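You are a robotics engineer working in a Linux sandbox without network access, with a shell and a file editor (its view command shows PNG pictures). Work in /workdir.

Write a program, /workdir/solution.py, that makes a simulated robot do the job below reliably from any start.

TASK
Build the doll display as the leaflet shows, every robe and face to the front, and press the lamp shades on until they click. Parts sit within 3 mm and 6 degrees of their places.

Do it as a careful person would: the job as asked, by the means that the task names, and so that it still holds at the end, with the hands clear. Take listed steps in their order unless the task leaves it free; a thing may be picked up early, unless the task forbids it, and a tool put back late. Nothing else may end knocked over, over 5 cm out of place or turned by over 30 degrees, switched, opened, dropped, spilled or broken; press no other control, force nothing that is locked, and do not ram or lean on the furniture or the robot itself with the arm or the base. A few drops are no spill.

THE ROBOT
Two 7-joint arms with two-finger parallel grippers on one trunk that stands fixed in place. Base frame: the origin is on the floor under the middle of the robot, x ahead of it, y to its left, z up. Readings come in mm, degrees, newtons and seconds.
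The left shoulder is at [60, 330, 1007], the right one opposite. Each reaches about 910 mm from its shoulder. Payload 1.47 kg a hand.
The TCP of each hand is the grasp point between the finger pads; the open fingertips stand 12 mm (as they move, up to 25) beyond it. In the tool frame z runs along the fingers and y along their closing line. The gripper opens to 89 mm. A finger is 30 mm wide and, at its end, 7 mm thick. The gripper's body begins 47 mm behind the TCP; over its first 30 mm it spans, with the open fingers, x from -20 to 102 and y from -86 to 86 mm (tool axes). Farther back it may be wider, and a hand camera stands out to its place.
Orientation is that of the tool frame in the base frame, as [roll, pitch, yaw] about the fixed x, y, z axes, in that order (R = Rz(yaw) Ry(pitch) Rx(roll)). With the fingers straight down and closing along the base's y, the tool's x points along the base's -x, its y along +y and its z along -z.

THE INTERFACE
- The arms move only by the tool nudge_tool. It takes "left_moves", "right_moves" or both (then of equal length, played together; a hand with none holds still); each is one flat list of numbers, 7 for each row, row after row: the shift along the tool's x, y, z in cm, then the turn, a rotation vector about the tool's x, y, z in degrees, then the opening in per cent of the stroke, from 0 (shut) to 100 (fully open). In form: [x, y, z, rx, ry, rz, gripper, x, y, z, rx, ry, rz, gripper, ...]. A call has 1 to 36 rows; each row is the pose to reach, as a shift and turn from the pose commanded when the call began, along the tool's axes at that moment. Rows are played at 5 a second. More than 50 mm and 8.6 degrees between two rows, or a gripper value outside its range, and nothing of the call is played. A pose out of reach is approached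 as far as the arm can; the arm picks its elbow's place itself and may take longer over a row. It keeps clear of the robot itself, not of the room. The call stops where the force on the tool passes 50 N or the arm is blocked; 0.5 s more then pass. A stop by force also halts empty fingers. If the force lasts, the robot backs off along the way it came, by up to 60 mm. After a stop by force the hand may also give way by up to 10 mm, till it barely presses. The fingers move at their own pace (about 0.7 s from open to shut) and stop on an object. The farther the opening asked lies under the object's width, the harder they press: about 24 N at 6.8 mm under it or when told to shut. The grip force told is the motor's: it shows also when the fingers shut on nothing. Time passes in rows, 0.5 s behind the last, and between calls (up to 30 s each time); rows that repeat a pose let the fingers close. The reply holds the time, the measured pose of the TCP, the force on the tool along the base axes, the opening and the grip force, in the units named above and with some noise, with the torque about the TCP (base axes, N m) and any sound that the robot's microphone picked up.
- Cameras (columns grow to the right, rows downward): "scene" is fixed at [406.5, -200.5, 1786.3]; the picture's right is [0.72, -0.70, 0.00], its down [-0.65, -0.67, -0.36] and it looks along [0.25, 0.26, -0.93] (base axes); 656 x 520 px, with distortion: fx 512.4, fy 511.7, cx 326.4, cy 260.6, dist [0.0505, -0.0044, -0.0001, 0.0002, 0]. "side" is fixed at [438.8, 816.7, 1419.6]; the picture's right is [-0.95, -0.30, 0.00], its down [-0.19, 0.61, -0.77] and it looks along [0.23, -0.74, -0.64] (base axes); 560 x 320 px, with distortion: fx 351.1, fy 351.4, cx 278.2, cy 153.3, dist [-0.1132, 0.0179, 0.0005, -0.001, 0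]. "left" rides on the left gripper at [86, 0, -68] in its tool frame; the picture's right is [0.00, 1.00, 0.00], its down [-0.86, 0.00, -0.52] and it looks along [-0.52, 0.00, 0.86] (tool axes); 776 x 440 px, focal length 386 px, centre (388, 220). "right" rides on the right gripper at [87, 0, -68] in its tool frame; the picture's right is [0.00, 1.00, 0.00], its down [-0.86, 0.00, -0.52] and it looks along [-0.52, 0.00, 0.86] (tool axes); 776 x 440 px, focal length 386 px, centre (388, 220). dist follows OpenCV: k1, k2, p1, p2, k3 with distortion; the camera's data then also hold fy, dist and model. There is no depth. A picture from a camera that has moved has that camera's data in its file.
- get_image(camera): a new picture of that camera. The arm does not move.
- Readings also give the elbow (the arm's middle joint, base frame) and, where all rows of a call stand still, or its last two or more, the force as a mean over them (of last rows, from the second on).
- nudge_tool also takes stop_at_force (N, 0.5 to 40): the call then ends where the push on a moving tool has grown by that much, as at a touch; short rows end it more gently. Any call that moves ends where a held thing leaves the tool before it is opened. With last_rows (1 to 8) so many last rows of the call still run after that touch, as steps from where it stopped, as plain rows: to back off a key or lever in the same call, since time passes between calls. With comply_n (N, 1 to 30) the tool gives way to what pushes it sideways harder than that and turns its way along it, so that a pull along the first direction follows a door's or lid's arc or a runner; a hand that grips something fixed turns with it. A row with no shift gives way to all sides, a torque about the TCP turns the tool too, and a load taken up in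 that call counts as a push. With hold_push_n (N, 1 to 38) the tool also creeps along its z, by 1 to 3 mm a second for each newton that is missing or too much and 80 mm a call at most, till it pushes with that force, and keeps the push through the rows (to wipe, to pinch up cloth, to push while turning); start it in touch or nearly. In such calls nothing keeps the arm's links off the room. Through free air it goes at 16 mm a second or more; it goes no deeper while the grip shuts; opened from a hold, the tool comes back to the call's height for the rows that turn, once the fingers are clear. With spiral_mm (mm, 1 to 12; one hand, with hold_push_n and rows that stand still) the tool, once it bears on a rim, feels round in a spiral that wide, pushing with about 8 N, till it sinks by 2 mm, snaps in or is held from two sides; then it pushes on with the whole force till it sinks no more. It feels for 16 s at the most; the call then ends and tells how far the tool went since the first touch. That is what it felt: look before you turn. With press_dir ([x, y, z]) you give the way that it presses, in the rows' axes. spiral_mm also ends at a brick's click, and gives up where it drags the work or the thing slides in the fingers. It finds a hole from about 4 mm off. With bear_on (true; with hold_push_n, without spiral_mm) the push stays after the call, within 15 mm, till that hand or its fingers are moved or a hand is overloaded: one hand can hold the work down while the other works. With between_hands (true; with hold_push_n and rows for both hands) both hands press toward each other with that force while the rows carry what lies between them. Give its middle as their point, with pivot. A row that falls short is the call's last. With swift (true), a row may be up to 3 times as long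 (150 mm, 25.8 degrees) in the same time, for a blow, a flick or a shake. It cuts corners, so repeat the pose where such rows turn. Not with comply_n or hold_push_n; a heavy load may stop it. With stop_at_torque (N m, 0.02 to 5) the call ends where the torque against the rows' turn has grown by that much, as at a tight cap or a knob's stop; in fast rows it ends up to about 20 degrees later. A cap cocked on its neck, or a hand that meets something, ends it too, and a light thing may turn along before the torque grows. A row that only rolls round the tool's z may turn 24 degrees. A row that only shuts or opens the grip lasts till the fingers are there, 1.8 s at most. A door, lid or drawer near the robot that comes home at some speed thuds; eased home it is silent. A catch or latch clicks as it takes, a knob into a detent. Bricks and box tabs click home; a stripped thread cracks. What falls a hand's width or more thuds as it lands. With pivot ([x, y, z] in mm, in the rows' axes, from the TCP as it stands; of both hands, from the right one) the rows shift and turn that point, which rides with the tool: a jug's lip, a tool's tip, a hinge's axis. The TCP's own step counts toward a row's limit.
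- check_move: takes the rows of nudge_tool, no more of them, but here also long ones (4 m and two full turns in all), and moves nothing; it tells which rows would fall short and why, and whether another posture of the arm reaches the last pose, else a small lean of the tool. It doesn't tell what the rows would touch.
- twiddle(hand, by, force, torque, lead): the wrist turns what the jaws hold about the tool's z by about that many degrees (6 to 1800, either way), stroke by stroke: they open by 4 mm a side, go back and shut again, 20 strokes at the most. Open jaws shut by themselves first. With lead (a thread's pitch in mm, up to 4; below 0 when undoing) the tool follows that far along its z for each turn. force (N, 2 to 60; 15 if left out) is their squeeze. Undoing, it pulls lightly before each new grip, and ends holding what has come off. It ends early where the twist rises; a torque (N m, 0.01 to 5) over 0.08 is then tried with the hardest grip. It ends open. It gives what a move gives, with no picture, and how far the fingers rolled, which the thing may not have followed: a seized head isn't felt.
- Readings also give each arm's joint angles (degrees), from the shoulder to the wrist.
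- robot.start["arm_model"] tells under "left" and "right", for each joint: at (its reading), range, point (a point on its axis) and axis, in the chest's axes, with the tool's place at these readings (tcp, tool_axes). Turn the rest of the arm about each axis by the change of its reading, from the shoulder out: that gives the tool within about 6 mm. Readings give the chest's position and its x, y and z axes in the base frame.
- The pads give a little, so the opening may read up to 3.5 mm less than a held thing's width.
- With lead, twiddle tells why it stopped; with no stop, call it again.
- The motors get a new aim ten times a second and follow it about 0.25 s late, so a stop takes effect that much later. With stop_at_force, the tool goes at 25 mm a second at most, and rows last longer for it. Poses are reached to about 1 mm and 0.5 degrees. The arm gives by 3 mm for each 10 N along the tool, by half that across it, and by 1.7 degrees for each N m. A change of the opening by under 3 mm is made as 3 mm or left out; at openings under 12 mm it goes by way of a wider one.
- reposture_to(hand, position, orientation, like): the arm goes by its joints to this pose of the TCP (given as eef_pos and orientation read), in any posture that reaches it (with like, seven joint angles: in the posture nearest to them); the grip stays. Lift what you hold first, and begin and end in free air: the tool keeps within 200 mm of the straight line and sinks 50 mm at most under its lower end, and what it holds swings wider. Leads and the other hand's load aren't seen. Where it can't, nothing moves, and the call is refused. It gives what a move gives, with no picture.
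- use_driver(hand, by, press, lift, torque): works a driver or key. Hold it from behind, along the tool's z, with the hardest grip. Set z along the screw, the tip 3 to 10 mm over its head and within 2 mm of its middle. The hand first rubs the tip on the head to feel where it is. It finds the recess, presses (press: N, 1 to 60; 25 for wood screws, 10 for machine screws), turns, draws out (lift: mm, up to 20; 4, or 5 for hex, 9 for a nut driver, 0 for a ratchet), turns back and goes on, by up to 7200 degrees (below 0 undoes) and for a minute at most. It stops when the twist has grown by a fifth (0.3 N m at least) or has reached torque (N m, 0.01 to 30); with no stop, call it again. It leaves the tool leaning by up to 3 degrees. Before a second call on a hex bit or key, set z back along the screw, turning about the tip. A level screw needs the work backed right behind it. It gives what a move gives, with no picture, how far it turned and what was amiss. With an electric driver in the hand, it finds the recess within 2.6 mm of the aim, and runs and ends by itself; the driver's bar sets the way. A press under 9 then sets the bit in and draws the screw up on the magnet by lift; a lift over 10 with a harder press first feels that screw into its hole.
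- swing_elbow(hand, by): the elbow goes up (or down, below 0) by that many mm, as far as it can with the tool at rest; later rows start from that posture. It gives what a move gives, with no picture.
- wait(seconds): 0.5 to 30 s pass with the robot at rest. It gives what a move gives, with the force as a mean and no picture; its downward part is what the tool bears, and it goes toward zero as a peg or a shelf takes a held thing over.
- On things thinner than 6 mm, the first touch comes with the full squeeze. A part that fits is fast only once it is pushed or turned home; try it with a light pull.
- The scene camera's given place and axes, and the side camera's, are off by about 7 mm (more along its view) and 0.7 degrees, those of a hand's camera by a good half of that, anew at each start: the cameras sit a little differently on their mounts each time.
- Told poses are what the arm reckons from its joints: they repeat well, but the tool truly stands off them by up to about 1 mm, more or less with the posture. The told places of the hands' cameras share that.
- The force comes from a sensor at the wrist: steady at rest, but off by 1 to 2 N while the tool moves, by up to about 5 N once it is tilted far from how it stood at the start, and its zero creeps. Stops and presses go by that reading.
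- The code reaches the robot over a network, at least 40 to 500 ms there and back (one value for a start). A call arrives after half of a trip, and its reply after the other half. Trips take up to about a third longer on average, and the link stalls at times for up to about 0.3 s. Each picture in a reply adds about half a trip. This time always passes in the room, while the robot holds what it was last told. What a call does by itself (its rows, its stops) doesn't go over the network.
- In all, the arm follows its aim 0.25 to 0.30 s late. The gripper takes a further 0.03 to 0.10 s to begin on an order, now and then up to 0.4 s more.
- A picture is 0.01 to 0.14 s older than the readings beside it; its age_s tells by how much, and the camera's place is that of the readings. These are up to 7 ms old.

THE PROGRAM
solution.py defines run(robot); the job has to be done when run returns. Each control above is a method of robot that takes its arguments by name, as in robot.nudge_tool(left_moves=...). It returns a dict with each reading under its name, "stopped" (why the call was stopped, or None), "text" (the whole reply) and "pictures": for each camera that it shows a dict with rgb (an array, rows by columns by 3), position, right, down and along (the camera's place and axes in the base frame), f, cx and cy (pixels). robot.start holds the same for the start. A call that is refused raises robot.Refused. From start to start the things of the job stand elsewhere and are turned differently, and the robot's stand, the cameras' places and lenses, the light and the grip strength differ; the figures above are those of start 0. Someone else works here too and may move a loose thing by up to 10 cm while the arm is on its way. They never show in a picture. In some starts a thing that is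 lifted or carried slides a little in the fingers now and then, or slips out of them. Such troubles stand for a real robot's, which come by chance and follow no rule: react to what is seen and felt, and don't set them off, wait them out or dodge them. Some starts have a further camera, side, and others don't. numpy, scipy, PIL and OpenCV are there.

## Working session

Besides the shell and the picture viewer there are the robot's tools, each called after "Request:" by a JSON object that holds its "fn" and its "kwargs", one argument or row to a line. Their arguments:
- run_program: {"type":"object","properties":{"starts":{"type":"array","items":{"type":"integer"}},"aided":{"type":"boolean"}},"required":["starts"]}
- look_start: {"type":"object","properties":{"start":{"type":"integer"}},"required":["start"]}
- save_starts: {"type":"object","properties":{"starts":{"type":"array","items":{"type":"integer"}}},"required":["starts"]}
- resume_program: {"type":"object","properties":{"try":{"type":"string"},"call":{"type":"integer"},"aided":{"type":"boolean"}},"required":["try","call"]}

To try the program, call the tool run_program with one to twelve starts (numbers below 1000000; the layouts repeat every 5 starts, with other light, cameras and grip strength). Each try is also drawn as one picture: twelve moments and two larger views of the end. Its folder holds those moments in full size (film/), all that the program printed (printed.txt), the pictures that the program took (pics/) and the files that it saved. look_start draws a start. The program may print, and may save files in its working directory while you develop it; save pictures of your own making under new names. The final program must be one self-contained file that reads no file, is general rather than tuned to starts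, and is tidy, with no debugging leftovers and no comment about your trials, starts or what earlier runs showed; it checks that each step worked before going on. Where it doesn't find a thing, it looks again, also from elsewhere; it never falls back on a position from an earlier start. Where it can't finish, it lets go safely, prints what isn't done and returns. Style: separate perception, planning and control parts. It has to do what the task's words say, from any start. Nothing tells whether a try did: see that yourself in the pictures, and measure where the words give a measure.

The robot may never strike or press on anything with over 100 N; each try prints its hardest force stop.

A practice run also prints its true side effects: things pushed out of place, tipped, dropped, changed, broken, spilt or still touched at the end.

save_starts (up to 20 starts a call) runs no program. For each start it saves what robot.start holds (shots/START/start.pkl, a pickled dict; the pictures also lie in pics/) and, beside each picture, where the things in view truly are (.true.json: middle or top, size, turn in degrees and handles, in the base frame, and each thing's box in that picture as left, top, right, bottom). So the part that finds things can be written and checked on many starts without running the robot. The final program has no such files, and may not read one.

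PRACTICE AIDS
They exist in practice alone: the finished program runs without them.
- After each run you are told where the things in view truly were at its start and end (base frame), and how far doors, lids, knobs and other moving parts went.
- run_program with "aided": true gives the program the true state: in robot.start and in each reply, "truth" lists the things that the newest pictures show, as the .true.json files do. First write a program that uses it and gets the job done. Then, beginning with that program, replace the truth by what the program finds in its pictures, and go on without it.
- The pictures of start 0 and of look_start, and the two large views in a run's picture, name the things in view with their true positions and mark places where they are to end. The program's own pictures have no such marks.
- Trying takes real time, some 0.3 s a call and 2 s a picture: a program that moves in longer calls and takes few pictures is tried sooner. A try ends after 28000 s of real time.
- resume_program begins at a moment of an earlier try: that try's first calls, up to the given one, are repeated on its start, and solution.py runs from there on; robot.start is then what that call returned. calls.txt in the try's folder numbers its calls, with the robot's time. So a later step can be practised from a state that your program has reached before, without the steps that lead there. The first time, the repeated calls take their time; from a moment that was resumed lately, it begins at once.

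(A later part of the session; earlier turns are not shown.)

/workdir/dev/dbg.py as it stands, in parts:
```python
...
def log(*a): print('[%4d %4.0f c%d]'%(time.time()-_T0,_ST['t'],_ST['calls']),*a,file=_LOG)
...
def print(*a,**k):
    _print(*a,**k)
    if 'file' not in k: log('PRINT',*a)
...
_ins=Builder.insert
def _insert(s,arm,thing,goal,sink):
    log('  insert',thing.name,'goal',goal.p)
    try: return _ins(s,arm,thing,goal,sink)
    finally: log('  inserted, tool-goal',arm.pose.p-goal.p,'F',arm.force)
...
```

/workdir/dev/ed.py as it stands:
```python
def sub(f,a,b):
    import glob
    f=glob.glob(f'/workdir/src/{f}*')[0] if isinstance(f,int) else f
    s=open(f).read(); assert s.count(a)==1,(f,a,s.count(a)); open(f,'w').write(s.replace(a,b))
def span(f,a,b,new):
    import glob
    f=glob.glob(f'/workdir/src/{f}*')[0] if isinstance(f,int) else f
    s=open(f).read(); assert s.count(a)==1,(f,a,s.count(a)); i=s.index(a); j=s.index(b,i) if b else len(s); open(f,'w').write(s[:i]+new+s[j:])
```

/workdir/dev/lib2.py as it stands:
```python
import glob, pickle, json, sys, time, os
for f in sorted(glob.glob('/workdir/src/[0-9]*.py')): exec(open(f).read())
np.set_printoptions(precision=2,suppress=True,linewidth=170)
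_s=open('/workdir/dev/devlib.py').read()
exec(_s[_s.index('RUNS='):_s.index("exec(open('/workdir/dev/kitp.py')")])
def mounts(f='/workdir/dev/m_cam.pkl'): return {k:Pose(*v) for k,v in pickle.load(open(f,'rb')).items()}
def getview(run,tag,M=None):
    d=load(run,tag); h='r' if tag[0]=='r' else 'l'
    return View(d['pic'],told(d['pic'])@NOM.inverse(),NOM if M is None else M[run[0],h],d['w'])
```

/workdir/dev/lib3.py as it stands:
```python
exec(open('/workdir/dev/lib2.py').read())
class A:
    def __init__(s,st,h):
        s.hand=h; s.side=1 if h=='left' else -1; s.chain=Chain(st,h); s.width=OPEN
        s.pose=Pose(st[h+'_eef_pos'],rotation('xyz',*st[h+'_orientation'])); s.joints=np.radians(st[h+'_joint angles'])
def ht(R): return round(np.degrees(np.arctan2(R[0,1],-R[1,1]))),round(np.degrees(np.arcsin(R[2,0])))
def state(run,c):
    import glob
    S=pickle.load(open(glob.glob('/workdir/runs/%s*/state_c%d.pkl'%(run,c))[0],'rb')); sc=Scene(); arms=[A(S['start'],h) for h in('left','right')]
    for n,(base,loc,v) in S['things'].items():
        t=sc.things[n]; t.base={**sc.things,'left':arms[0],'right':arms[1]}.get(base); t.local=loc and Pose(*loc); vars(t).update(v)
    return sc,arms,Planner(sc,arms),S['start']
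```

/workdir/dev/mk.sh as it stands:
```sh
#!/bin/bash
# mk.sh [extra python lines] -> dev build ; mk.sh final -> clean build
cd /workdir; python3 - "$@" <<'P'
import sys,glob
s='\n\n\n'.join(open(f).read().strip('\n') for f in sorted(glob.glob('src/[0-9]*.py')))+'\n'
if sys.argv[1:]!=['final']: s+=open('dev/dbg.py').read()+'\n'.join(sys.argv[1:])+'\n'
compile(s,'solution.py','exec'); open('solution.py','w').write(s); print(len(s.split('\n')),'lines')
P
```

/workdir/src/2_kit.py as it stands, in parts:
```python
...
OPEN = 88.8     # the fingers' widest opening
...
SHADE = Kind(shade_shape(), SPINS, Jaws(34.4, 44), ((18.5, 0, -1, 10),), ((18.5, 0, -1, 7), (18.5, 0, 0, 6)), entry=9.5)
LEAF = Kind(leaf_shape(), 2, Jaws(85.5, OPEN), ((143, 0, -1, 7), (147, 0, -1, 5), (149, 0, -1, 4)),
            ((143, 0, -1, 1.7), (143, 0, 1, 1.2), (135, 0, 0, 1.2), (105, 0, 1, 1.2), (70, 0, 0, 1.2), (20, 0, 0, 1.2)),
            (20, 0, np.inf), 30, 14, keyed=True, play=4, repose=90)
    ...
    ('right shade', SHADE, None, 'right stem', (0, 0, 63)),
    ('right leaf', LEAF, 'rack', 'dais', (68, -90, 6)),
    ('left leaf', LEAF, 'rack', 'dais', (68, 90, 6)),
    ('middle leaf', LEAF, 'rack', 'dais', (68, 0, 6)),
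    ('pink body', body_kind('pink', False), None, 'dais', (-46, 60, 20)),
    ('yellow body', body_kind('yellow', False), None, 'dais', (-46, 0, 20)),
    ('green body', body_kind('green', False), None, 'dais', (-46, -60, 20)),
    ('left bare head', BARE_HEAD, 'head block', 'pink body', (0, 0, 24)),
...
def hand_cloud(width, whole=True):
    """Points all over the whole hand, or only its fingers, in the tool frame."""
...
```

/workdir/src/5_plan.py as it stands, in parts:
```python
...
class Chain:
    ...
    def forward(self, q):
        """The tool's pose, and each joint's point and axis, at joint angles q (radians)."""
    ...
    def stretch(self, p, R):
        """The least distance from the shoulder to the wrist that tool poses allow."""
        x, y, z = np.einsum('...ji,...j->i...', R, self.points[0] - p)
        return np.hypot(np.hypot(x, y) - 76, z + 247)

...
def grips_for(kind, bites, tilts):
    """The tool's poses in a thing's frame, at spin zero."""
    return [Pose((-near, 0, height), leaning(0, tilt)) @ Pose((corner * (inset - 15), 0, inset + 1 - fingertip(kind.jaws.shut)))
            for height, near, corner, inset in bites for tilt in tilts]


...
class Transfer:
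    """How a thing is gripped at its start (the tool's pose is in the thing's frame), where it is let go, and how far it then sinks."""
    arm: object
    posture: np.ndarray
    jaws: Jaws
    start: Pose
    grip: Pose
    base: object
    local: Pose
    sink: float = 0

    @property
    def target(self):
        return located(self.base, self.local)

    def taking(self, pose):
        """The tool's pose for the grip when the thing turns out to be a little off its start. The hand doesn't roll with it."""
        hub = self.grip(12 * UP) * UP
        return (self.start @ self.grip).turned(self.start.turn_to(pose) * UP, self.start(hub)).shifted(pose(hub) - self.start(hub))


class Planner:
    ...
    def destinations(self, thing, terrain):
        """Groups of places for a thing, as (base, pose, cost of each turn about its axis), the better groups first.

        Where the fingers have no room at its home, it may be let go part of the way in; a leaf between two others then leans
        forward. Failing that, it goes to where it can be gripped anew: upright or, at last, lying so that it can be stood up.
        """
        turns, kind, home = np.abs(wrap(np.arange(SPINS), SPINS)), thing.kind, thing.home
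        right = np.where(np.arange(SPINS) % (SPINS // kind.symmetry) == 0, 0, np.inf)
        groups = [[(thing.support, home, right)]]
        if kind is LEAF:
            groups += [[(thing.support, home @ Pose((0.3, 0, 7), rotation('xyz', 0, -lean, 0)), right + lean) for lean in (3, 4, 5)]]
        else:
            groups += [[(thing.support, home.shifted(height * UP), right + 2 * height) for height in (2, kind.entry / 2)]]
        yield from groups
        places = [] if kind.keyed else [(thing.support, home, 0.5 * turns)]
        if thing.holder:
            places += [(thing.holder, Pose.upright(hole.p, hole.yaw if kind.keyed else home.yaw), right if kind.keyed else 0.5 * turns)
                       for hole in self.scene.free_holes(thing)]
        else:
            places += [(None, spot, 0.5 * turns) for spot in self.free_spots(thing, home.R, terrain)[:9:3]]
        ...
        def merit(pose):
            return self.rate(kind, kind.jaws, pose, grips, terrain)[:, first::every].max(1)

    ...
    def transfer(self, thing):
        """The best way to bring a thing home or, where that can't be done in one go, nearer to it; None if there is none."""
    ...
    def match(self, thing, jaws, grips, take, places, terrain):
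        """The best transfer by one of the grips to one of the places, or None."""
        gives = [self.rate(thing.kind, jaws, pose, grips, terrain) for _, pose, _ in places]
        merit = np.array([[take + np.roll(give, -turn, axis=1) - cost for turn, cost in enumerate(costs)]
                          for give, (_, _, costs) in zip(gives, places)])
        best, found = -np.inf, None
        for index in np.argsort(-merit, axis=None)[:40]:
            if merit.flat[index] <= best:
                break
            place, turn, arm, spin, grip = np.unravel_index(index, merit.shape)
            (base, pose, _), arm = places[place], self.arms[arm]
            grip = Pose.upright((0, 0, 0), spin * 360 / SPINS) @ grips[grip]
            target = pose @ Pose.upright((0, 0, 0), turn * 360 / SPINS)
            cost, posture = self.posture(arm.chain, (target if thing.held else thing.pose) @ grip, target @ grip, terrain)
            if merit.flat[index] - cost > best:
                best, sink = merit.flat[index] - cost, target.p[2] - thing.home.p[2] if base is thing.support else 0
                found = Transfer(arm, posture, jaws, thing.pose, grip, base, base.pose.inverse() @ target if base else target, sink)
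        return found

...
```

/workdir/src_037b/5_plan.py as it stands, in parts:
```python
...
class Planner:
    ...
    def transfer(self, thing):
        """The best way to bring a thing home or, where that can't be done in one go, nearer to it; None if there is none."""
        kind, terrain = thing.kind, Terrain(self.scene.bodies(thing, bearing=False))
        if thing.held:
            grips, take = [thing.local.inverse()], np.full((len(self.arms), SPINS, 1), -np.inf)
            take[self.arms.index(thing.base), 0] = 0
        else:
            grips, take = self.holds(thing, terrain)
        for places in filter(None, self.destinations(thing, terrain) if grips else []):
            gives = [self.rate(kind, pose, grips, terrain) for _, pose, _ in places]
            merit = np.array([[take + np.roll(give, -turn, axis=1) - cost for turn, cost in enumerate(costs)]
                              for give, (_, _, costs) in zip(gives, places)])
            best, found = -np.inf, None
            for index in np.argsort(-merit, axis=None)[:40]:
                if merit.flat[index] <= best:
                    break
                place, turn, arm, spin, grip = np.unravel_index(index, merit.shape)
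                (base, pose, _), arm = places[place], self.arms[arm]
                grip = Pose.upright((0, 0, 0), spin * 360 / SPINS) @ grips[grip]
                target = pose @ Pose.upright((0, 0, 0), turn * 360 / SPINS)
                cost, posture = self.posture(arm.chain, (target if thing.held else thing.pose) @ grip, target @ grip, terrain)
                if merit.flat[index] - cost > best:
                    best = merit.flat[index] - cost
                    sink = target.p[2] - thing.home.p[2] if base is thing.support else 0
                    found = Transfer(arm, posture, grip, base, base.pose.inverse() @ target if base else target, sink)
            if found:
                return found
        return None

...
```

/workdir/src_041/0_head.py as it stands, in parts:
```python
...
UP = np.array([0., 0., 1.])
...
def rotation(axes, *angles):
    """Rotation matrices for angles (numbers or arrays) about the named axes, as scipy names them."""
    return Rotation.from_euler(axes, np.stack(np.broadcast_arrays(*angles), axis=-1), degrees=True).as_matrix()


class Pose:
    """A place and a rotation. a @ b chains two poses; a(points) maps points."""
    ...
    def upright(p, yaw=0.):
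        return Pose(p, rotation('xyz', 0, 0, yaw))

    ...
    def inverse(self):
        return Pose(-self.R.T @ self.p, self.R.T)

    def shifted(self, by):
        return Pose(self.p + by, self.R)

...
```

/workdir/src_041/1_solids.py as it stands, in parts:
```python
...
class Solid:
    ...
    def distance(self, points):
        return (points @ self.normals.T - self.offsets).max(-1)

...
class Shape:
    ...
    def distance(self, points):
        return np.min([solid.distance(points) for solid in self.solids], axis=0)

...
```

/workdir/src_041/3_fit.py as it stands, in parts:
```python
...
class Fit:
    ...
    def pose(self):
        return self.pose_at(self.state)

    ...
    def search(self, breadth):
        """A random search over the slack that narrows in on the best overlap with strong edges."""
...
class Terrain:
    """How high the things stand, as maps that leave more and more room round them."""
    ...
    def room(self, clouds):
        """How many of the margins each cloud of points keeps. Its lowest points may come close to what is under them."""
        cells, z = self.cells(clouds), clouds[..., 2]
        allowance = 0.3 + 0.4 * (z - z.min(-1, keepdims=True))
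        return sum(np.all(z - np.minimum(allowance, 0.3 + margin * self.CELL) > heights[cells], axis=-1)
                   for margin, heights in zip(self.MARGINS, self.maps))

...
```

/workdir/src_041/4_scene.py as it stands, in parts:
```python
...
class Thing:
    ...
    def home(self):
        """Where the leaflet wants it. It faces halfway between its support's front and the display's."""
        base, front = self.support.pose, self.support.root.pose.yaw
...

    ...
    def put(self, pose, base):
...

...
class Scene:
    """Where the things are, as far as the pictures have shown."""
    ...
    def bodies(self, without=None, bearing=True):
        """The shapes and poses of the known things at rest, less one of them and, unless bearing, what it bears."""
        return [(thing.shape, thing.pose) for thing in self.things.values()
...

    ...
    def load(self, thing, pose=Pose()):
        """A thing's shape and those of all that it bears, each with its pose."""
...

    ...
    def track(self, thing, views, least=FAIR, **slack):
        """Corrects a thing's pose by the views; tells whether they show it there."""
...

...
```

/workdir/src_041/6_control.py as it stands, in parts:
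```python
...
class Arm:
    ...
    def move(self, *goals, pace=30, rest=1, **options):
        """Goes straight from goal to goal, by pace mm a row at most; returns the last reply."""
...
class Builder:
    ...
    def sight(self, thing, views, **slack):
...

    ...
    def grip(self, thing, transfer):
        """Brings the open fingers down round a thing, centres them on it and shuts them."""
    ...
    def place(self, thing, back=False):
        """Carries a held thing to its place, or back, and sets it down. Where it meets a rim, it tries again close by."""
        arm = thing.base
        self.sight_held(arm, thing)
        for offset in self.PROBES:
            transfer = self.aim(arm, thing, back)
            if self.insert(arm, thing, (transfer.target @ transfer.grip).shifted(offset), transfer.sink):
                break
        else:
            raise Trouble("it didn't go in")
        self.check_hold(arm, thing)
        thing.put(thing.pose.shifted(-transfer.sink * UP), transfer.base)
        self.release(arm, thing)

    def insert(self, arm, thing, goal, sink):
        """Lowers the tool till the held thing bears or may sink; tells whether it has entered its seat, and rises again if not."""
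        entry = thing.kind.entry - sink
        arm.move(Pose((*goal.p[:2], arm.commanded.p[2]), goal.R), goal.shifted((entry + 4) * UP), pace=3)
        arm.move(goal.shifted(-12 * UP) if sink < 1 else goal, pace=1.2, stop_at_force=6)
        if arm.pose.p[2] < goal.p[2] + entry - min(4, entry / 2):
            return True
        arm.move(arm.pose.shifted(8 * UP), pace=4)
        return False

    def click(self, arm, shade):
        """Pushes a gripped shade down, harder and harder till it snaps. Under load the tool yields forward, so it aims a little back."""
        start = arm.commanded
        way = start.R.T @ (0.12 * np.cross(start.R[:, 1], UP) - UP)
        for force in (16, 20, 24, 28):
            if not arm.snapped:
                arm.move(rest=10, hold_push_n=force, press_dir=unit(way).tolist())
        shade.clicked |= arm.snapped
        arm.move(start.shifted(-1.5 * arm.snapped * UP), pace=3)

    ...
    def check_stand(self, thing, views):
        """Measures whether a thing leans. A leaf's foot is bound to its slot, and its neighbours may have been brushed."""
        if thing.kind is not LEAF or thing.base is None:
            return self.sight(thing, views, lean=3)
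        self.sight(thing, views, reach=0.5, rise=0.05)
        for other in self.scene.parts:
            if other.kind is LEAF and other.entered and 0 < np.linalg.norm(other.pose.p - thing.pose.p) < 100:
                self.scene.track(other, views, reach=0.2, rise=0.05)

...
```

```bash
cd /workdir && grep -hE "insert (right|left|middle) leaf" runs/042*/log.txt | wc -l; grep -hE "PLACED (right|left|middle) leaf" runs/042*/log.txt | awk '{print $(NF-5),$(NF-2)}' | sort | uniq -c; grep -hE "===== .* [2-9]$" runs/042*/log.txt | awk '{$1=$2=$3=$4="";print}' | sed 's/.*=====//' | sort | uniq -c
python3 - <<'P'
exec(open('dev/ed.py').read())
sub(2,"((143, 0, -1, 7), (147, 0, -1, 5), (149, 0, -1, 4)),","((135, 0, -1, 7), (143, 0, -1, 7), (147, 0, -1, 5), (149, 0, -1, 4)),")
sub(2,"""    ('right leaf', LEAF, 'rack', 'dais', (68, -90, 6)),
    ('left leaf', LEAF, 'rack', 'dais', (68, 90, 6)),
    ('middle leaf', LEAF, 'rack', 'dais', (68, 0, 6)),
""","""    ('middle leaf', LEAF, 'rack', 'dais', (68, 0, 6)),
    ('right leaf', LEAF, 'rack', 'dais', (68, -90, 6)),
    ('left leaf', LEAF, 'rack', 'dais', (68, 90, 6)),
""")
sub(5,'''    """How a thing is gripped at its start (the tool's pose is in the thing's frame), where it is let go, and how far it then sinks."""
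''','''    """How a thing is gripped at its start (the tool's pose is in the thing's frame) and where it is let go.

    sink is how far the lowest point of its foot then lies over the bottom of its seat, slant how much higher the highest lies.
    """
''')
sub(5,"    sink: float = 0\n","    sink: float = 0\n    slant: float = 0\n")
sub(5,'''        Where the fingers have no room at its home, it may be let go part of the way in; a leaf between two others then leans
        forward. Failing that, it goes to where it can be gripped anew: upright or, at last, lying so that it can be stood up.
''','''        Where the fingers have no room at its home, it may be let go part of the way in; a leaf then slants away from its
        neighbour, or leans forward between two. Failing that, it goes to where it can be gripped anew: upright or, at last,
        lying so that it can be stood up.
''')
sub(5,'''            groups += [[(thing.support, home @ Pose((0.3, 0, 7), rotation('xyz', 0, -lean, 0)), right + lean) for lean in (3, 4, 5)]]
''','''            slanting = [Pose((0, 0.04 * roll, 5), rotation('xyz', roll, 0, 0)) for roll in (-5, 5)]
            leaning_forward = [Pose((0.3, 0, 7), rotation('xyz', 0, -lean, 0)) for lean in (3, 4, 5)]
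            groups += [[(thing.support, home @ way, right + way.tilt) for way in ways] for ways in (slanting, leaning_forward)]
''')
sub(5,'''                best, sink = merit.flat[index] - cost, target.p[2] - thing.home.p[2] if base is thing.support else 0
                found = Transfer(arm, posture, jaws, thing.pose, grip, base, base.pose.inverse() @ target if base else target, sink)
''','''                best = merit.flat[index] - cost
                found = Transfer(arm, posture, jaws, thing.pose, grip, base, base.pose.inverse() @ target if base else target)
                if base is thing.support:
                    found.slant = np.ptp(thing.shape.points[:, 1]) * abs(target.R[2, 1])
                    found.sink = target.p[2] - thing.home.p[2] - found.slant / 2
''')
sub(6,"if self.insert(arm, thing, (transfer.target @ transfer.grip).shifted(offset), transfer.sink):","if self.insert(thing, transfer, offset):")
sub(6,"thing.put(thing.pose.shifted(-transfer.sink * UP), transfer.base)","thing.put(Pose.upright(thing.home.p, thing.pose.yaw) if transfer.sink > 1 else thing.pose, transfer.base)")
span(6,"    def insert(self","    def click(",'''    def insert(self, thing, transfer, offset):
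        """Lowers the tool till the held thing bears or may sink; tells whether it has entered its seat, and rises again if not."""
        arm, goal = transfer.arm, (transfer.target @ transfer.grip).shifted(offset)
        entry = thing.kind.entry - transfer.sink
        arm.move(Pose((*goal.p[:2], arm.commanded.p[2]), goal.R), goal.shifted((entry + 4) * UP), pace=3)
        arm.move(goal if transfer.sink > 1 else goal.shifted(-12 * UP), pace=1.2, stop_at_force=6)
        depth = entry - transfer.slant
        if arm.pose.p[2] < goal.p[2] + depth - min(4, depth / 2):
            return True
        arm.move(arm.pose.shifted((8 + transfer.slant) * UP), pace=4)
        return False

''')
sub(6,'''        if thing.kind is not LEAF or thing.base is None:
            return self.sight(thing, views, lean=3)
        self.sight(thing, views, reach=0.5, rise=0.05)
        for other''','''        if thing.kind is not LEAF or thing.base is None or not self.scene.track(thing, views, Scene.SURE, reach=0.5, rise=0.05):
            self.sight(thing, views, lean=3)
        for other''')
sub(6,"if other.kind is LEAF and other.entered and","if other.kind is thing.kind is LEAF and other.entered and")
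sub('dev/dbg.py','''def _insert(s,arm,thing,goal,sink):
    log('  insert',thing.name,'goal',goal.p)
    try: return _ins(s,arm,thing,goal,sink)''','''def _insert(s,thing,tr,offset):
    arm=tr.arm; goal=(tr.target@tr.grip).shifted(offset)
    log('  insert',thing.name,'goal',goal.p,'sink %.1f slant %.1f'%(tr.sink,tr.slant))
    try: return _ins(s,thing,tr,offset)''')
P
cat dev/u6.py
```

```text
32
     23 left True
     17 middle True
     23 right True
      1     hatted head 2
      1     left bare head 2
      2     left leaf 2
      1     left leaf 3
      1     middle leaf 2
      1     middle leaf 3
      1     middle leaf 4
      1     middle leaf 5
      1     middle leaf 6
      1     middle leaf 7
      1     right bare head 2
      6  left leaf 2
      3  left leaf 3
      1  left leaf 4
      7  middle leaf 2
      1  middle leaf 3
      1  purple body 2
      8  right leaf 2
      5  right leaf 3
# nominal plans: overhead stretch and in_sight margins
exec(open('/workdir/dev/lib3.py').read())
import re
for run in sys.argv[1:]:
    out=[]
    for l in open('/workdir/runs/%s/log.txt'%run):
        m=re.search(r'c(\d+)\] ===== (.*) 1$',l)
        if not m: continue
        sc,arms,pl,st=state(run,int(m.group(1))); t=sc.things[m.group(2)]; T=Terrain(sc.bodies(t,False))
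        tr=pl.transfer(t); R=Chain.REACH; ch=tr.arm.chain
        o=[ch.stretch(p.p+T.lift(p(hand_cloud(OPEN)))*UP,p.R) for p in (tr.start@tr.grip,tr.target@tr.grip)]
        if max(o)>632 or tr.base is not t.support: out.append('%s %s%s>%s %d %d %s'%(t.name,tr.arm.hand[0],ht((tr.start@tr.grip).R),ht((tr.target@tr.grip).R),*o,tr.base and tr.base.name))
    print(run,out,flush=True)
```

```bash
cd /workdir && cat > /tmp/t.py <<'P'
exec(open('/workdir/dev/lib3.py').read())
import re
for run in ['042_start%d'%k for k in (77,78,79,80,81)]:
    c=[int(re.search(r' c(\d+)\]',l).group(1)) for l in open('/workdir/runs/%s/log.txt'%run) if '===== right leaf 1' in l][0]
    sc,arms,pl,st=state(run,c); L=[sc.things[n+' leaf'] for n in('right','left','middle')]; loc=[t.local for t in L]
    for n,l in zip(('middle','right','left'),loc): sc.things[n+' leaf'].local=l
    for n in ('middle','right','left'):
        t=sc.things[n+' leaf']; tr=pl.transfer(t); T=Terrain(sc.bodies(t)); g=tr.target@tr.grip
        print(run[-2:],n,tr.arm.hand,ht((t.pose@tr.grip).R),ht(g.R),tr.grip.p.round(1),tr.base.name,'sink %.1f slant %.1f'%(tr.sink,tr.slant),'room',T.room(g(hand_cloud(OPEN))),'stretch %d'%tr.arm.chain.stretch(g.p,g.R),(t.home.inverse()(tr.target(154*UP))).round(1))
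        t.put(t.home,t.support); t.seated=True
P
OMP_NUM_THREADS=1 python3 /tmp/t.py; grep -E "=====|PLACED|fit .* leaf  " runs/042_start82/log.txt | grep leaf | cut -c1-170 | head -40
```

```text
77 middle left (-90, 32) (-1, 35) [ -3.3   0.  144.2] dais sink 0.0 slant 0.0 room 4 stretch 597 [  0.   0. 154.]
77 right left (90, 42) (-1, 45) [  1.7   0.  159.5] dais sink 1.3 slant 7.4 room 4 stretch 623 [  0.  -13.2 158.4]
77 left left (90, 27) (-1, 30) [  4.9   0.  158.6] dais sink 1.3 slant 7.4 room 4 stretch 582 [  0.   13.2 158.4]
78 middle left (77, 33) (-2, 30) [  4.1   0.  143.9] dais sink 0.0 slant 0.0 room 5 stretch 606 [ -0.   0. 154.]
78 right left (77, 42) (-2, 45) [  1.7   0.  159.5] dais sink 1.3 slant 7.4 room 4 stretch 615 [  0.  -13.2 158.4]
78 left left (77, 27) (-2, 30) [  4.9   0.  158.6] dais sink 1.3 slant 7.4 room 4 stretch 577 [ -0.   13.2 158.4]
79 middle left (-88, 32) (5, 35) [ -3.3   0.  144.2] dais sink 0.0 slant 0.0 room 4 stretch 596 [  0.  -0. 154.]
79 right left (92, 47) (5, 50) [  0.6   0.  159.6] dais sink 1.3 slant 7.4 room 4 stretch 623 [ -0.  -13.2 158.4]
79 left left (-89, 33) (5, 30) [ -4.9   0.  158.6] dais sink 1.3 slant 7.4 room 4 stretch 567 [ -0.   13.2 158.4]
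80 middle left (-91, 27) (-2, 30) [ -4.1   0.  143.9] dais sink 0.0 slant 0.0 room 4 stretch 596 [  0.  -0. 154.]
80 right left (89, 37) (-2, 40) [  2.8   0.  159.3] dais sink 1.3 slant 7.4 room 4 stretch 618 [  0.  -13.2 158.4]
80 left left (89, 27) (-2, 30) [  4.9   0.  158.6] dais sink 1.3 slant 7.4 room 4 stretch 566 [ -0.   13.2 158.4]
81 middle left (-86, 32) (3, 35) [ -3.3   0.  144.2] dais sink 0.0 slant 0.0 room 4 stretch 600 [ -0.   0. 154.]
81 right left (-86, 58) (3, 55) [  0.5  -0.  159.6] dais sink 1.3 slant 7.4 room 4 stretch 615 [  0.  -13.2 158.4]
81 left left (-86, 33) (3, 30) [ -4.9   0.  158.6] dais sink 1.3 slant 7.4 room 4 stretch 572 [ -0.   13.2 158.4]
[ 761  491 c274] ===== right leaf 1
[ 770  502 c281]   fit right leaf  [67] OK 0.97/295 d [-0.3 -0.4  0. ] [-0.   0.1 -0.1] at [722.8 266.1 746. ] [ 0.  -2.9 89.4] 
[ 774  506 c284]   fit right leaf  [68] OK 0.94/418 d [-0.  -0.2 -0. ] [ 0.  0. -0.] at [722.8 265.9 746. ] [ 0.  -2.9 89.4] 
[ 813  540 c300]   fit right leaf  [72] OK 0.73/230 d [ 0.  0. -0.] [-0.  -0.2  0. ] at [800.5 -26.8 745.3] [ -0.   -0.3 178.6] 
[ 813  540 c300]   PLACED right leaf seated True turn -0.1
[ 813  540 c300] ===== left leaf 1
[ 820  548 c306]   fit left leaf  [73] OK 0.94/314 d [-0.1  0.2 -0. ] [-0.   0.3 -0. ] at [723.6 355.8 746. ] [-0.   3.1 89.5] 
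[ 823  552 c309]   fit left leaf  [74] OK 0.98/475 d [ 0.1 -0.  -0. ] [ 0. -0.  0.] at [723.8 355.8 746. ] [ 0.   3.1 89.5] 
[ 892  607 c335]   fit left leaf  [80] OK 0.81/274 d [-0. -0.  0.] [-0.  -0.3 -0. ] at [805.4 153.2 745.1] [-0.  -0.4 -1.4] 
[ 892  607 c335]   PLACED left leaf seated True turn -0.0
[ 892  607 c335] ===== middle leaf 1
[ 897  614 c338]   fit middle leaf  [81] OK 0.95/319 d [-0.1  0.1 -0. ] [0.  0.5 0.4] at [723.2 310.9 746. ] [ 0.   3.3 89.6] 
[ 900  618 c341]   fit middle leaf  [82] OK 0.95/426 d [ 0.1  0.1 -0. ] [-0.   0.1 -0.1] at [723.3 311.  746. ] [-0.   3.4 89.5] 
[ 938  650 c357]   fit middle leaf  [86] OK 0.78/246 d [0.4 0.2 0. ] [-0.   5.7 -0. ] at [803.3  63.8 746.5] [ 0.2  1.5 -1.4] 
[ 938  650 c357]   fit right leaf  [86] OK 0.85/283 d [-0.2 -0.5  0. ] [0.  1.4 0. ] at [801.  -26.6 746. ] [ 0.   1.7 -1.3] 
[ 939  650 c357]   fit left leaf  [86] OK 0.83/263 d [ 0.1 -0.1 -0. ] [0.  1.8 0. ] at [805.2 153.2 746. ] [ 0.   1.4 -1.3] 
[ 939  650 c357]   PLACED middle leaf seated True turn -0.1
[ 939  650 c357] ===== right leaf 2
[ 942  654 c360]   fit right leaf  [87] OK 0.92/208 d [-0. -0.  0.] [ 0.  -0.2  0. ] at [801.1 -26.8 746. ] [ 0.   1.5 -1.3] 
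[ 942  654 c360]   fit middle leaf  [87] OK 0.96/155 d [-0. -0. -0.] [ 0.   0.1 -0. ] at [803.2  63.2 746. ] [ 0.   1.6 -1.4] 
[ 959  670 c367]   fit right leaf  [88] OK 0.83/266 d [ 0.1 -0.5 -0. ] [ 0.  -0.4  0. ] at [801.3 -27.3 746. ] [ 0.  -0.4 -1.3] 
[ 959  670 c367]   fit middle leaf  [88] OK 0.75/134 d [-0.  0.  0.] [-0.  -0.2 -0. ] at [803.3  62.7 746. ] [-0.   1.4 -1.4] 
[ 959  670 c367]   PLACED right leaf seated True turn -0.0
[ 959  670 c367] ===== left leaf 2
[ 963  675 c370]   fit left leaf  [89] OK 0.87/204 d [0. 1. 0.] [-0.  -0.2 -0.1] at [805.3 153.7 746. ] [-0.   1.2 -1.4] 
[ 963  675 c370]   fit middle leaf  [89] OK 0.88/144 d [-0.  0.  0.] [-0.   0.3  0.1] at [803.3  63.7 746. ] [ 0.   1.6 -1.3] 
[ 976  690 c377]   fit left leaf  [90] OK 0.88/279 d [ 0. -0.  0.] [ 0.  -0.3  0. ] at [805.3 153.7 746. ] [ 0.  -0.3 -1.4] 
[ 976  690 c377]   fit middle leaf  [90] OK 0.80/131 d [ 0. -0. -0.] [ 0.   0.2 -0. ] at [803.3  63.7 746. ] [ 0.   1.9 -1.3] 
[ 976  690 c377]   PLACED left leaf seated True turn -0.1
[ 976  690 c377] ===== middle leaf 2
[ 979  694 c380]   fit middle leaf  [91] OK 0.95/216 d [-0. -0.  0.] [ 0.  -0.7 -0.2] at [803.3  63.7 746. ] [ 0.   1.2 -1.5] 
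[ 979  694 c380]   fit right leaf  [91] OK 0.85/155 d [ 0.3 -0.5  0. ] [ 0.1 -0.2 -0.1] at [801.5 -26.8 746. ] [ 0.1 -0.6 -1.5] 
[ 979  694 c380]   fit left leaf  [91] OK 0.87/150 d [ 0.1 -0.5 -0. ] [ 0.1 -0.2 -0. ] at [805.7 152.6 746. ] [ 0.1 -0.6 -1.4] 
[ 992  710 c387]   fit middle leaf  [92] OK 0.76/242 d [-0.3  0.1  0. ] [ 0. -0.  0.] at [803.4  62.8 746. ] [ 0.  -0.  -1.4] 
[ 992  710 c387]   fit right leaf  [92] OK 0.81/180 d [ 0. -0.  0.] [0.  0.3 0. ] at [801.4 -27.2 746. ] [ 0.  -0.3 -1.5] 
[ 992  710 c387]   fit left leaf  [92] OK 0.80/184 d [0. 0. 0.] [-0.   0.2  0. ] at [805.4 152.8 746. ] [-0.  -0.3 -1.4] 
[ 992  710 c387]   PLACED middle leaf seated True turn -0.1
[1355 1124 c641]   fit right leaf  [151, 150, 149, 148] OK 0.96/755 d [-0.2 -0.6 -0.2] [0.  0.1 0.1] at [800.9 -27.  745.8] [ 0.  -0.2 -1.4] 
[1355 1124 c641]   fit left leaf  [151, 148, 149, 150] OK 0.98/868 d [-0.3  0.4 -0.3] [-0.   0.3  0. ] at [804.6 153.4 745.7] [-0.   0.  -1.3] 
[1355 1124 c641]   fit middle leaf  [151, 149, 150, 148] OK 0.97/757 d [ 0.   0.  -0.2] [ 0.  -0.   0.1] at [802.6  63.5 745.8] [ 0.  -0.  -1.4] 
```

```bash
cd /workdir && cat > /tmp/t.py <<'P'
exec(open('/workdir/dev/lib3.py').read())
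import re
run='042_start79'
c=[int(re.search(r' c(\d+)\]',l).group(1)) for l in open('/workdir/runs/%s/log.txt'%run) if '===== right leaf 1' in l][0]
sc,arms,pl,st=state(run,c)
t=sc.things['middle leaf']; t.put(t.home,t.support); t=sc.things['right leaf']; T=Terrain(sc.bodies(t)); mid=sc.things['middle leaf']
for roll in (5,6,7):
  for lean in (0,2,3):
    tg=t.home@Pose((0,0.04*roll,1.3+42.5*np.sin(np.radians(roll))),rotation('xyz',roll,-lean,0)); row=[]
    for bite in ((135,0,-1,7),(139,0,-1,7),(143,0,-1,7),(147,0,-1,5)):
        for tilt in (30,45):
            g=tg@grips_for(LEAF,[bite],[tilt])[0]; cl=g(hand_cloud(OPEN))
            row.append('%d/%.1f'%(T.room(cl),mid.shape.distance(mid.pose.inverse()(cl)).min()))
    print(roll,lean,row)
P
OMP_NUM_THREADS=1 python3 /tmp/t.py
```

```text
5 0 ['1/1.3', '1/1.3', '1/1.6', '1/1.6', '2/2.0', '2/2.0', '4/7.9', '4/8.1']
5 2 ['1/1.3', '1/1.4', '2/1.7', '2/1.7', '2/2.0', '2/2.3', '4/7.9', '4/7.9']
5 3 ['1/1.6', '2/1.8', '2/2.0', '3/3.4', '3/2.5', '3/3.6', '4/7.8', '4/7.8']
6 0 ['3/3.7', '3/3.7', '3/4.1', '3/4.2', '3/4.6', '3/4.6', '4/9.4', '4/9.6']
6 2 ['3/3.7', '3/3.7', '3/4.1', '3/4.2', '3/4.6', '3/4.6', '4/9.4', '4/9.4']
6 3 ['3/3.8', '3/3.8', '3/4.2', '3/4.3', '3/4.6', '4/4.7', '4/9.3', '4/9.3']
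7 0 ['3/6.2', '3/6.2', '4/6.7', '4/6.7', '4/7.2', '4/7.2', '5/10.9', '5/11.0']
7 2 ['4/6.2', '4/6.2', '4/6.7', '4/6.7', '4/7.2', '4/7.2', '5/10.8', '5/10.9']
7 3 ['4/6.2', '4/6.2', '4/6.7', '4/6.7', '4/7.2', '4/7.2', '5/10.7', '5/10.7']
```

```bash
cd /workdir && python3 - <<'P'
import json,glob,pickle,numpy as np
f=sorted(glob.glob('shots/0/pics/*scene*.true.json'))[0]; T=json.load(open(f)); T=T.get('things',T) if isinstance(T,dict) else T
for t in T:
    if 'leaf' in t['name'] or 'dais' in t['name']: print({k:v for k,v in t.items() if k!='box'})
P
grep -h "fingers 0 w8" runs/042*/log.txt | awk '{for(i=1;i<=NF;i++) if($i ~ /^w8/) print $i}' | sort | uniq -c; grep -h "fingers 0 w5" runs/042*/log.txt | awk '{for(i=1;i<=NF;i++) if($i ~ /^w5/) print $i}' | sort | uniq -c | tr '\n' ' '
```

```text
{'name': 'black dais', 'centre': [715.0, 64.0, 755.0], 'size': [300.0, 160.0, 31.0], 'yaw': -92.0, 'tilt': 0, 'foot_top_z': [740.0, 771.0]}
{'name': 'gold screen leaf', 'centre': [724.0, 365.0, 823.0], 'size': [86.0, 6.0, 155.0], 'yaw': -2.0, 'tilt': 3, 'foot_top_z': [746.0, 901.0]}
{'name': 'gold screen leaf', 'centre': [723.0, 320.0, 823.0], 'size': [86.0, 6.0, 155.0], 'yaw': -2.0, 'tilt': 3, 'foot_top_z': [746.0, 901.0]}
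{'name': 'gold screen leaf', 'centre': [722.0, 267.0, 823.0], 'size': [86.0, 6.0, 155.0], 'yaw': -2.0, 'tilt': 3, 'foot_top_z': [746.0, 901.0]}
      6 w85.9
     15 w86.0
     10 w86.1
      1 w50.4       6 w50.8       1 w51.3       1 w51.6       1 w51.7       2 w55.9       5 w56.0       2 w56.1       1 w56.2 
```

```bash
cd /workdir && python3 - <<'P'
exec(open('dev/ed.py').read())
sub(5,"[Pose((0, 0.04 * roll, 5), rotation('xyz', roll, 0, 0)) for roll in (-5, 5)]","[Pose((0, 0, 7), rotation('xyz', roll, 0, 0)) for roll in (-6, 6)]")
sub(2,"((135, 0, -1, 7), (143, 0, -1, 7), (147, 0, -1, 5), (149, 0, -1, 4)),","((137, 0, -1, 7), (143, 0, -1, 7), (147, 0, -1, 5), (149, 0, -1, 4)),")
P
sed -i "s/^for roll.*//" /tmp/t.py; cat > /tmp/t.py <<'P'
exec(open('/workdir/dev/lib3.py').read())
import re
for run in ['042_start%d'%k for k in (77,78,79,80,81)]:
    c=[int(re.search(r' c(\d+)\]',l).group(1)) for l in open('/workdir/runs/%s/log.txt'%run) if '===== right leaf 1' in l][0]
    sc,arms,pl,st=state(run,c); L=[sc.things[n+' leaf'] for n in('right','left','middle')]; loc=[t.local for t in L]
    for n,l in zip(('middle','right','left'),loc): sc.things[n+' leaf'].local=l
    for n in ('middle','right','left'):
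        t=sc.things[n+' leaf']; tr=pl.transfer(t); T=Terrain(sc.bodies(t)); g=tr.target@tr.grip
        print(run[-2:],n,tr.arm.hand,ht((t.pose@tr.grip).R),ht(g.R),tr.grip.p.round(1),tr.base.name,'sink %.1f slant %.1f'%(tr.sink,tr.slant),'room',T.room(g(hand_cloud(OPEN))),'stretch %d'%tr.arm.chain.stretch(g.p,g.R))
        t.put(t.home,t.support); t.seated=True
P
OMP_NUM_THREADS=1 python3 /tmp/t.py; dev/mk.sh "LIMIT=2" "ONLY=['leaf']" "MAIN=drops"
```

```text
77 middle left (-90, 32) (-1, 35) [ -3.3   0.  146.2] dais sink 0.0 slant 0.0 room 4 stretch 597
77 right left (90, 42) (-1, 45) [  1.7   0.  146.6] dais sink 2.6 slant 8.9 room 3 stretch 624
77 left left (90, 27) (-1, 30) [  4.1   0.  145.9] dais sink 2.6 slant 8.9 room 3 stretch 579
78 middle left (77, 33) (-2, 30) [  4.1   0.  145.9] dais sink 0.0 slant 0.0 room 5 stretch 607
78 right left (77, 42) (-2, 45) [  1.7   0.  146.6] dais sink 2.6 slant 8.9 room 3 stretch 617
78 left left (77, 27) (-2, 30) [  4.1   0.  145.9] dais sink 2.6 slant 8.9 room 2 stretch 574
79 middle left (-88, 32) (5, 35) [ -3.3   0.  146.2] dais sink 0.0 slant 0.0 room 4 stretch 596
79 right left (92, 42) (5, 45) [  1.7   0.  146.6] dais sink 2.6 slant 8.9 room 3 stretch 637
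79 left left (-89, 33) (5, 30) [ -4.1   0.  145.9] dais sink 2.6 slant 8.9 room 3 stretch 564
80 middle left (-91, 27) (-2, 30) [ -4.1   0.  145.9] dais sink 0.0 slant 0.0 room 4 stretch 596
80 right left (89, 37) (-2, 40) [  2.5   0.  146.4] dais sink 2.6 slant 8.9 room 2 stretch 619
80 left left (89, 27) (-2, 30) [  4.1   0.  145.9] dais sink 2.6 slant 8.9 room 3 stretch 563
81 middle left (-86, 32) (3, 35) [ -3.3   0.  146.2] dais sink 0.0 slant 0.0 room 4 stretch 600
81 right left (-86, 58) (3, 55) [  0.   -0.  146.8] dais sink 2.6 slant 8.9 room 2 stretch 617
81 left left (-86, 33) (3, 30) [ -4.1   0.  145.9] dais sink 2.6 slant 8.9 room 3 stretch 569
2152 lines
```

Request:
{"fn": "run_program", "kwargs": {
  "starts": [87,89],
  "aided": true
}}

```text
start 87: the program ran to its end; ended at 228 s after 139 calls; force stops 0; side effects: none; picture: runs/043_start87/film.png
truly, at the start (base frame, mm): black dais middle [735.0, 65.0, 755.0], turned -91.0 degrees; red step middle [598.0, 92.0, 765.0], turned -91.0 degrees; gold screen leaf middle [724.0, 360.0, 823.0], turned -1.0 degrees; gold screen leaf middle [723.0, 315.0, 823.0], turned -1.0 degrees; gold screen leaf middle [723.0, 262.0, 823.0], turned -1.0 degrees; blue doll body middle [816.0, -135.0, 763.0], turned -77.0 degrees; tall-hatted doll head middle [697.0, -220.0, 779.0], turned -95.0 degrees; purple doll body middle [555.0, -256.0, 763.0], turned -88.0 degrees; crowned doll head middle [695.0, -164.0, 773.0], turned -77.0 degrees; pink doll body middle [812.0, -273.0, 760.0], turned -70.0 degrees; bare doll head middle [750.0, -247.0, 771.0], turned -104.0 degrees; yellow doll body middle [560.0, -112.0, 760.0], turned -123.0 degrees; bare doll head middle [747.0, -135.0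, 771.0], turned -68.0 degrees; green doll body middle [634.0, -318.0, 760.0], turned -95.0 degrees; bare doll head middle [748.0, -191.0, 771.0], turned -86.0 degrees; black lamp stem middle [538.0, 328.0, 785.0], turned -81.0 degrees
truly, at the end (base frame, mm): black dais middle [735.0, 65.0, 755.0], turned -91.0 degrees; red step middle [598.0, 92.0, 765.0], turned -91.0 degrees; gold screen leaf middle [800.0, -34.0, 828.0], turned -91.0 degrees; gold screen leaf middle [804.0, 160.0, 827.0], turned -91.0 degrees; gold screen leaf middle [802.0, 64.0, 823.0], turned 89.0 degrees; blue doll body middle [816.0, -135.0, 763.0], turned -77.0 degrees; tall-hatted doll head middle [697.0, -220.0, 779.0], turned -95.0 degrees; purple doll body middle [555.0, -256.0, 763.0], turned -88.0 degrees; crowned doll head middle [695.0, -164.0, 773.0], turned -77.0 degrees; pink doll body middle [812.0, -273.0, 760.0], turned -70.0 degrees; bare doll head middle [750.0, -247.0, 771.0], turned -104.0 degrees; yellow doll body middle [560.0, -112.0, 760.0], turned -123.0 degrees; bare doll head middle [747.0, -135.0, 771.0], turned -68.0 degrees; green doll body middle [634.0, -318.0, 760.0], turned -95.0 degrees; bare doll head middle [748.0, -191.0, 771.0], turned -86.0 degrees; black lamp stem middle [538.0, 328.0, 785.0], turned -81.0 degrees

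start 89: the program ran to its end; ended at 661 s after 414 calls; force stops 0; side effects: none; picture: runs/043_start89/film.png
truly, at the start (base frame, mm): black dais middle [732.0, 63.0, 755.0], turned -85.0 degrees; red step middle [565.0, 52.0, 765.0], turned -95.0 degrees; gold screen leaf middle [723.0, 369.0, 823.0], turned 1.0 degrees; gold screen leaf middle [724.0, 324.0, 823.0], turned 1.0 degrees; gold screen leaf middle [726.0, 271.0, 823.0], turned 1.0 degrees; blue doll body middle [831.0, -150.0, 763.0], turned -84.0 degrees; tall-hatted doll head middle [694.0, -220.0, 779.0], turned -96.0 degrees; purple doll body middle [601.0, -228.0, 763.0], turned -98.0 degrees; crowned doll head middle [694.0, -164.0, 773.0], turned -78.0 degrees; pink doll body middle [817.0, -225.0, 760.0], turned -68.0 degrees; bare doll head middle [747.0, -248.0, 771.0], turned -105.0 degrees; yellow doll body middle [606.0, -137.0, 760.0], turned -102.0 degrees; bare doll head middle [746.0, -136.0, 771.0], turned -69.0 degrees; green doll body middle [634.0, -334.0, 760.0], turned -74.0 degrees; bare doll head middle [746.0, -192.0, 771.0], turned -87.0 degrees; black lamp stem middle [608.0, 360.0, 785.0], turned -98.0 degrees
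truly, at the end (base frame, mm): black dais middle [732.0, 63.0, 755.0], turned -85.0 degrees; red step middle [565.0, 52.0, 765.0], turned -95.0 degrees; gold screen leaf middle [713.0, 342.0, 833.0], turned 3.0 degrees; gold screen leaf middle [725.0, 312.0, 823.0], turned 1.0 degrees; gold screen leaf middle [796.0, 69.0, 823.0], turned 95.0 degrees; blue doll body middle [831.0, -150.0, 763.0], turned -84.0 degrees; tall-hatted doll head middle [694.0, -220.0, 779.0], turned -96.0 degrees; purple doll body middle [601.0, -228.0, 763.0], turned -98.0 degrees; crowned doll head middle [694.0, -164.0, 773.0], turned -78.0 degrees; pink doll body middle [817.0, -225.0, 760.0], turned -68.0 degrees; bare doll head middle [747.0, -248.0, 771.0], turned -105.0 degrees; yellow doll body middle [606.0, -137.0, 760.0], turned -102.0 degrees; bare doll head middle [746.0, -136.0, 771.0], turned -69.0 degrees; green doll body middle [634.0, -334.0, 760.0], turned -74.0 degrees; bare doll head middle [746.0, -192.0, 771.0], turned -87.0 degrees; black lamp stem middle [608.0, 360.0, 785.0], turned -98.0 degrees
right leaf : the hand found no way
right leaf : it didn't go in
right leaf : the fingers met something
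FAILED right leaf
left leaf : the fingers met something
left leaf : no grip suits it
FAILED left leaf
```

```bash
cd /workdir && n=$(grep -n "===== right leaf 1" runs/043_start87/log.txt | cut -d: -f1); tail -n +$n runs/043_start87/log.txt | grep -vE "look|fit dais" | cut -c17-215 | head -44
```

```text
===== right leaf 1
  plan right leaf left (90,42) (-1,45) dais [801.9 -26.3 753. ] -1.3 grip [  1.7   0.  146.6] [180. -45.   0.] 
  fit right leaf  [19] OK 0.97/284 d [-0.1  1.2  0.1] [-0.  -0.3 -0. ] at [724.  356.9 746.1] [-0.   2.7 89.5] TRUE d[-0.  -0.6] foot 746 yaw 89 tilt 3
  fit right leaf  [20] OK 0.70/304 d [ 0.1 -0.2  0. ] [ 0.   0.4 -0. ] at [724.1 356.8 746. ] [-0.   3.  89.5] TRUE d[-0.1 -0.9] foot 746 yaw 89 tilt 3
   fingers 0 w86.0 [724.2 366.1 893.1] F [-0.1  1.  -0.9]
  lifted [ 0.4  1.  -1.4]
  fit right leaf held [21] OK 0.75/435 d [-0.1 -0.3 -0.2] [ 0. -0. -0.] at [723.1 356.4 767.2] [ 0.2  0.1 89.5] TRUE d[ 0.6 -0.5] foot 767 yaw 89 tilt 0
  plan right leaf left (90,45) (-1,45) dais [801.9 -26.3 753. ] -1.3 grip [  1.8  -0.1 147.6] [179.8 -45.    0.3] 
  fit right leaf held [22] OK 0.84/408 d [ 0.1 -0.  -0.3] [-0. -0. -0.] at [761.4 -25.6 781.8] [ 6.   0.1 -1.6] TRUE d[-0.3 -0.4] foot 778 yaw -2 tilt 6
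  plan right leaf left (-1,45) (-1,45) dais [800.8 -26.6 753. ] -1.2 grip [  1.9  -0.1 147.9] [179.9 -45.    0.3] 
  fit right leaf held [23] OK 0.80/390 d [ 0.2  0.  -0.2] [-0.  -0.1  0. ] at [800.4 -26.8 769.8] [ 6.   0.  -1.1] TRUE d[-0.3 -0.1] foot 766 yaw -1 tilt 6
  plan right leaf left (-1,45) (-1,45) dais [800.8 -26.9 753. ] -1.2 grip [  1.9  -0.1 148.1] [179.9 -44.9   0.3] 
  insert right leaf goal [802.3 -42.6 900.2] sink 2.6 slant 8.9
   nudge l 14 {'stop_at_force': 6} [802.7 -42.  900.4] F [ 2.   0.9 -1.3]  w86.0 
  inserted, tool-goal [0.4 0.6 0.2] F [ 2.   0.9 -1.3]
   fingers 88.8 w88.8 [801.8 -42.6 900.5] F [ 0.3  0.8 -1.1]
  fit right leaf  [24] FAIL 0.45/129 d [-0.  0. -0.] [ 0.  -0.7 -0. ] at [800.8 -26.9 746. ] [ 0.  -0.7 -1.4] TRUE d[ 0.2 -7.1] foot 746 yaw -1 tilt 6
  fit right leaf  [24] OK 0.69/206 d [ 1.3 -1.3 -0.4] [ 4.7 -1.1 -0.5] at [802.1 -28.2 745.6] [ 4.7 -1.1 -1.9] TRUE d[-0.3  0.4] foot 746 yaw -1 tilt 6
  fit middle leaf  [24] OK 0.76/165 d [-0.2  0.7  0.1] [-0.1  0.  -0.4] at [803.8  62.5 746.1] [-0.1 -0.5 -1.7] TRUE d[-1.1  1.4] foot 746 yaw 179 tilt 0
  PLACED right leaf seated True turn -0.6
===== left leaf 1
  plan left leaf left (89,27) (-1,30) dais [805.7 152.5 753. ] -1.2 grip [  4.1   0.  145.9] [180. -30.   0.] 
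   fit left leaf  [25] OK 0.92/289 d [ 0.1 -0.5 -0. ] [ 0.   0.1 -0. ] at [723.7 311.3 746. ] [-0.   3.1 89.5] TRUE d[-0.7 -0.5] foot 746 yaw 89 tilt 3
   fit left leaf  [26] OK 0.96/451 d [-0.1 -0.2  0. ] [-0.   0.2  0. ] at [723.5 311.1 746. ] [ 0.   3.3 89.5] TRUE d[-0.6 -0.5] foot 746 yaw 89 tilt 3
    fingers 0 w86.0 [724.  323.5 891.9] F [-0.3  1.5  1.6]
   lifted [ 0.   0.9 -0.9]
   fit left leaf held [27] OK 0.94/502 d [ 0.3  0.2 -0.3] [-0.1 -0.  -0. ] at [722.7 311.9 766.9] [ 0.  -0.1 89.5] TRUE d[ 0.3 -0.8] foot 767 yaw 89 tilt 0
   plan left leaf left (89,30) (-1,30) dais [805.7 152.5 753. ] -1.2 grip [  4.   -0.2 146.7] [179.8 -30.3   0.1] 
   fit left leaf held [28] OK 0.69/364 d [-0.2  0.1  0. ] [ 0.   0.1 -0.1] at [766.2 152.8 782.2] [-6.1  0.1 -1.4] TRUE d[-0.5 -0. ] foot 778 yaw -1 tilt 6
   plan left leaf left (-1,30) (-1,30) dais [804.4 153.1 753. ] -1.3 grip [  4.   -0.1 146.7] [179.7 -30.4   0.2] 
   fit left leaf held [29] OK 0.80/419 d [ 0.2 -0.1 -0.1] [-0.  -0.1 -0. ] at [804.7 153.4 769.9] [-5.9  0.  -1.4] TRUE d[-0.9 -0.4] foot 766 yaw -1 tilt 6
   plan left leaf left (-1,30) (-1,30) dais [804.8 153.3 753. ] -1.4 grip [  4.   -0.1 146.8] [179.7 -30.3   0.2] 
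   insert left leaf goal [809.2 168.5 899. ] sink 2.6 slant 8.9
    nudge l 14 {'stop_at_force': 6} [808.8 168.2 898.7] F [ 1.1 -1.1 -1. ]  w86.0 
   inserted, tool-goal [-0.4 -0.3 -0.3] F [ 1.1 -1.1 -1. ]
    fingers 88.8 w88.8 [808.9 168.4 898.8] F [ 0.5  0.2 -0.5]
   fit left leaf  [30] FAIL 0.47/164 d [ 0.1 -0.3  0. ] [ 0.  -1.  -1.7] at [804.9 153.  746. ] [ 0. -1. -3.] TRUE d[0.5 6.9] foot 746 yaw -1 tilt 6
   fit left leaf  [30] OK 0.80/262 d [ 0.1 -0.9  4.3] [-5.8 -0.4 -0.1] at [804.8 152.4 750.3] [-5.8 -0.4 -1.4] TRUE d[-0.5 -0.3] foot 746 yaw -1 tilt 6
   fit middle leaf  [30] OK 0.67/192 d [ 0.2  0.1 -0. ] [-0.   0.8  0.2] at [802.8  63.4 746. ] [-0.   0.3 -1.6] TRUE d[-1.3  0.6] foot 746 yaw 179 tilt 0
   PLACED left leaf seated False turn -0.1
 ===== left leaf 2
   fit left leaf  [31] OK 0.77/145 d [ 0.  0. -0.] [-0.  -0.1  0.6] at [805.  152.5 750.3] [-5.8 -0.3 -0.8] TRUE d[-0.6 -0.4] foot 746 yaw -1 tilt 6
   fit middle leaf  [31] OK 0.78/130 d [-0.  0. -0.] [0.  2.2 0.1] at [802.8  63.4 746. ] [ 0.   2.5 -1.5] TRUE d[-4.2  0.7] foot 746 yaw 179 tilt 0
    fingers 0 w0.0 [798.  153.3 958.3] F [ 0.5  0.8 -0.8]
```

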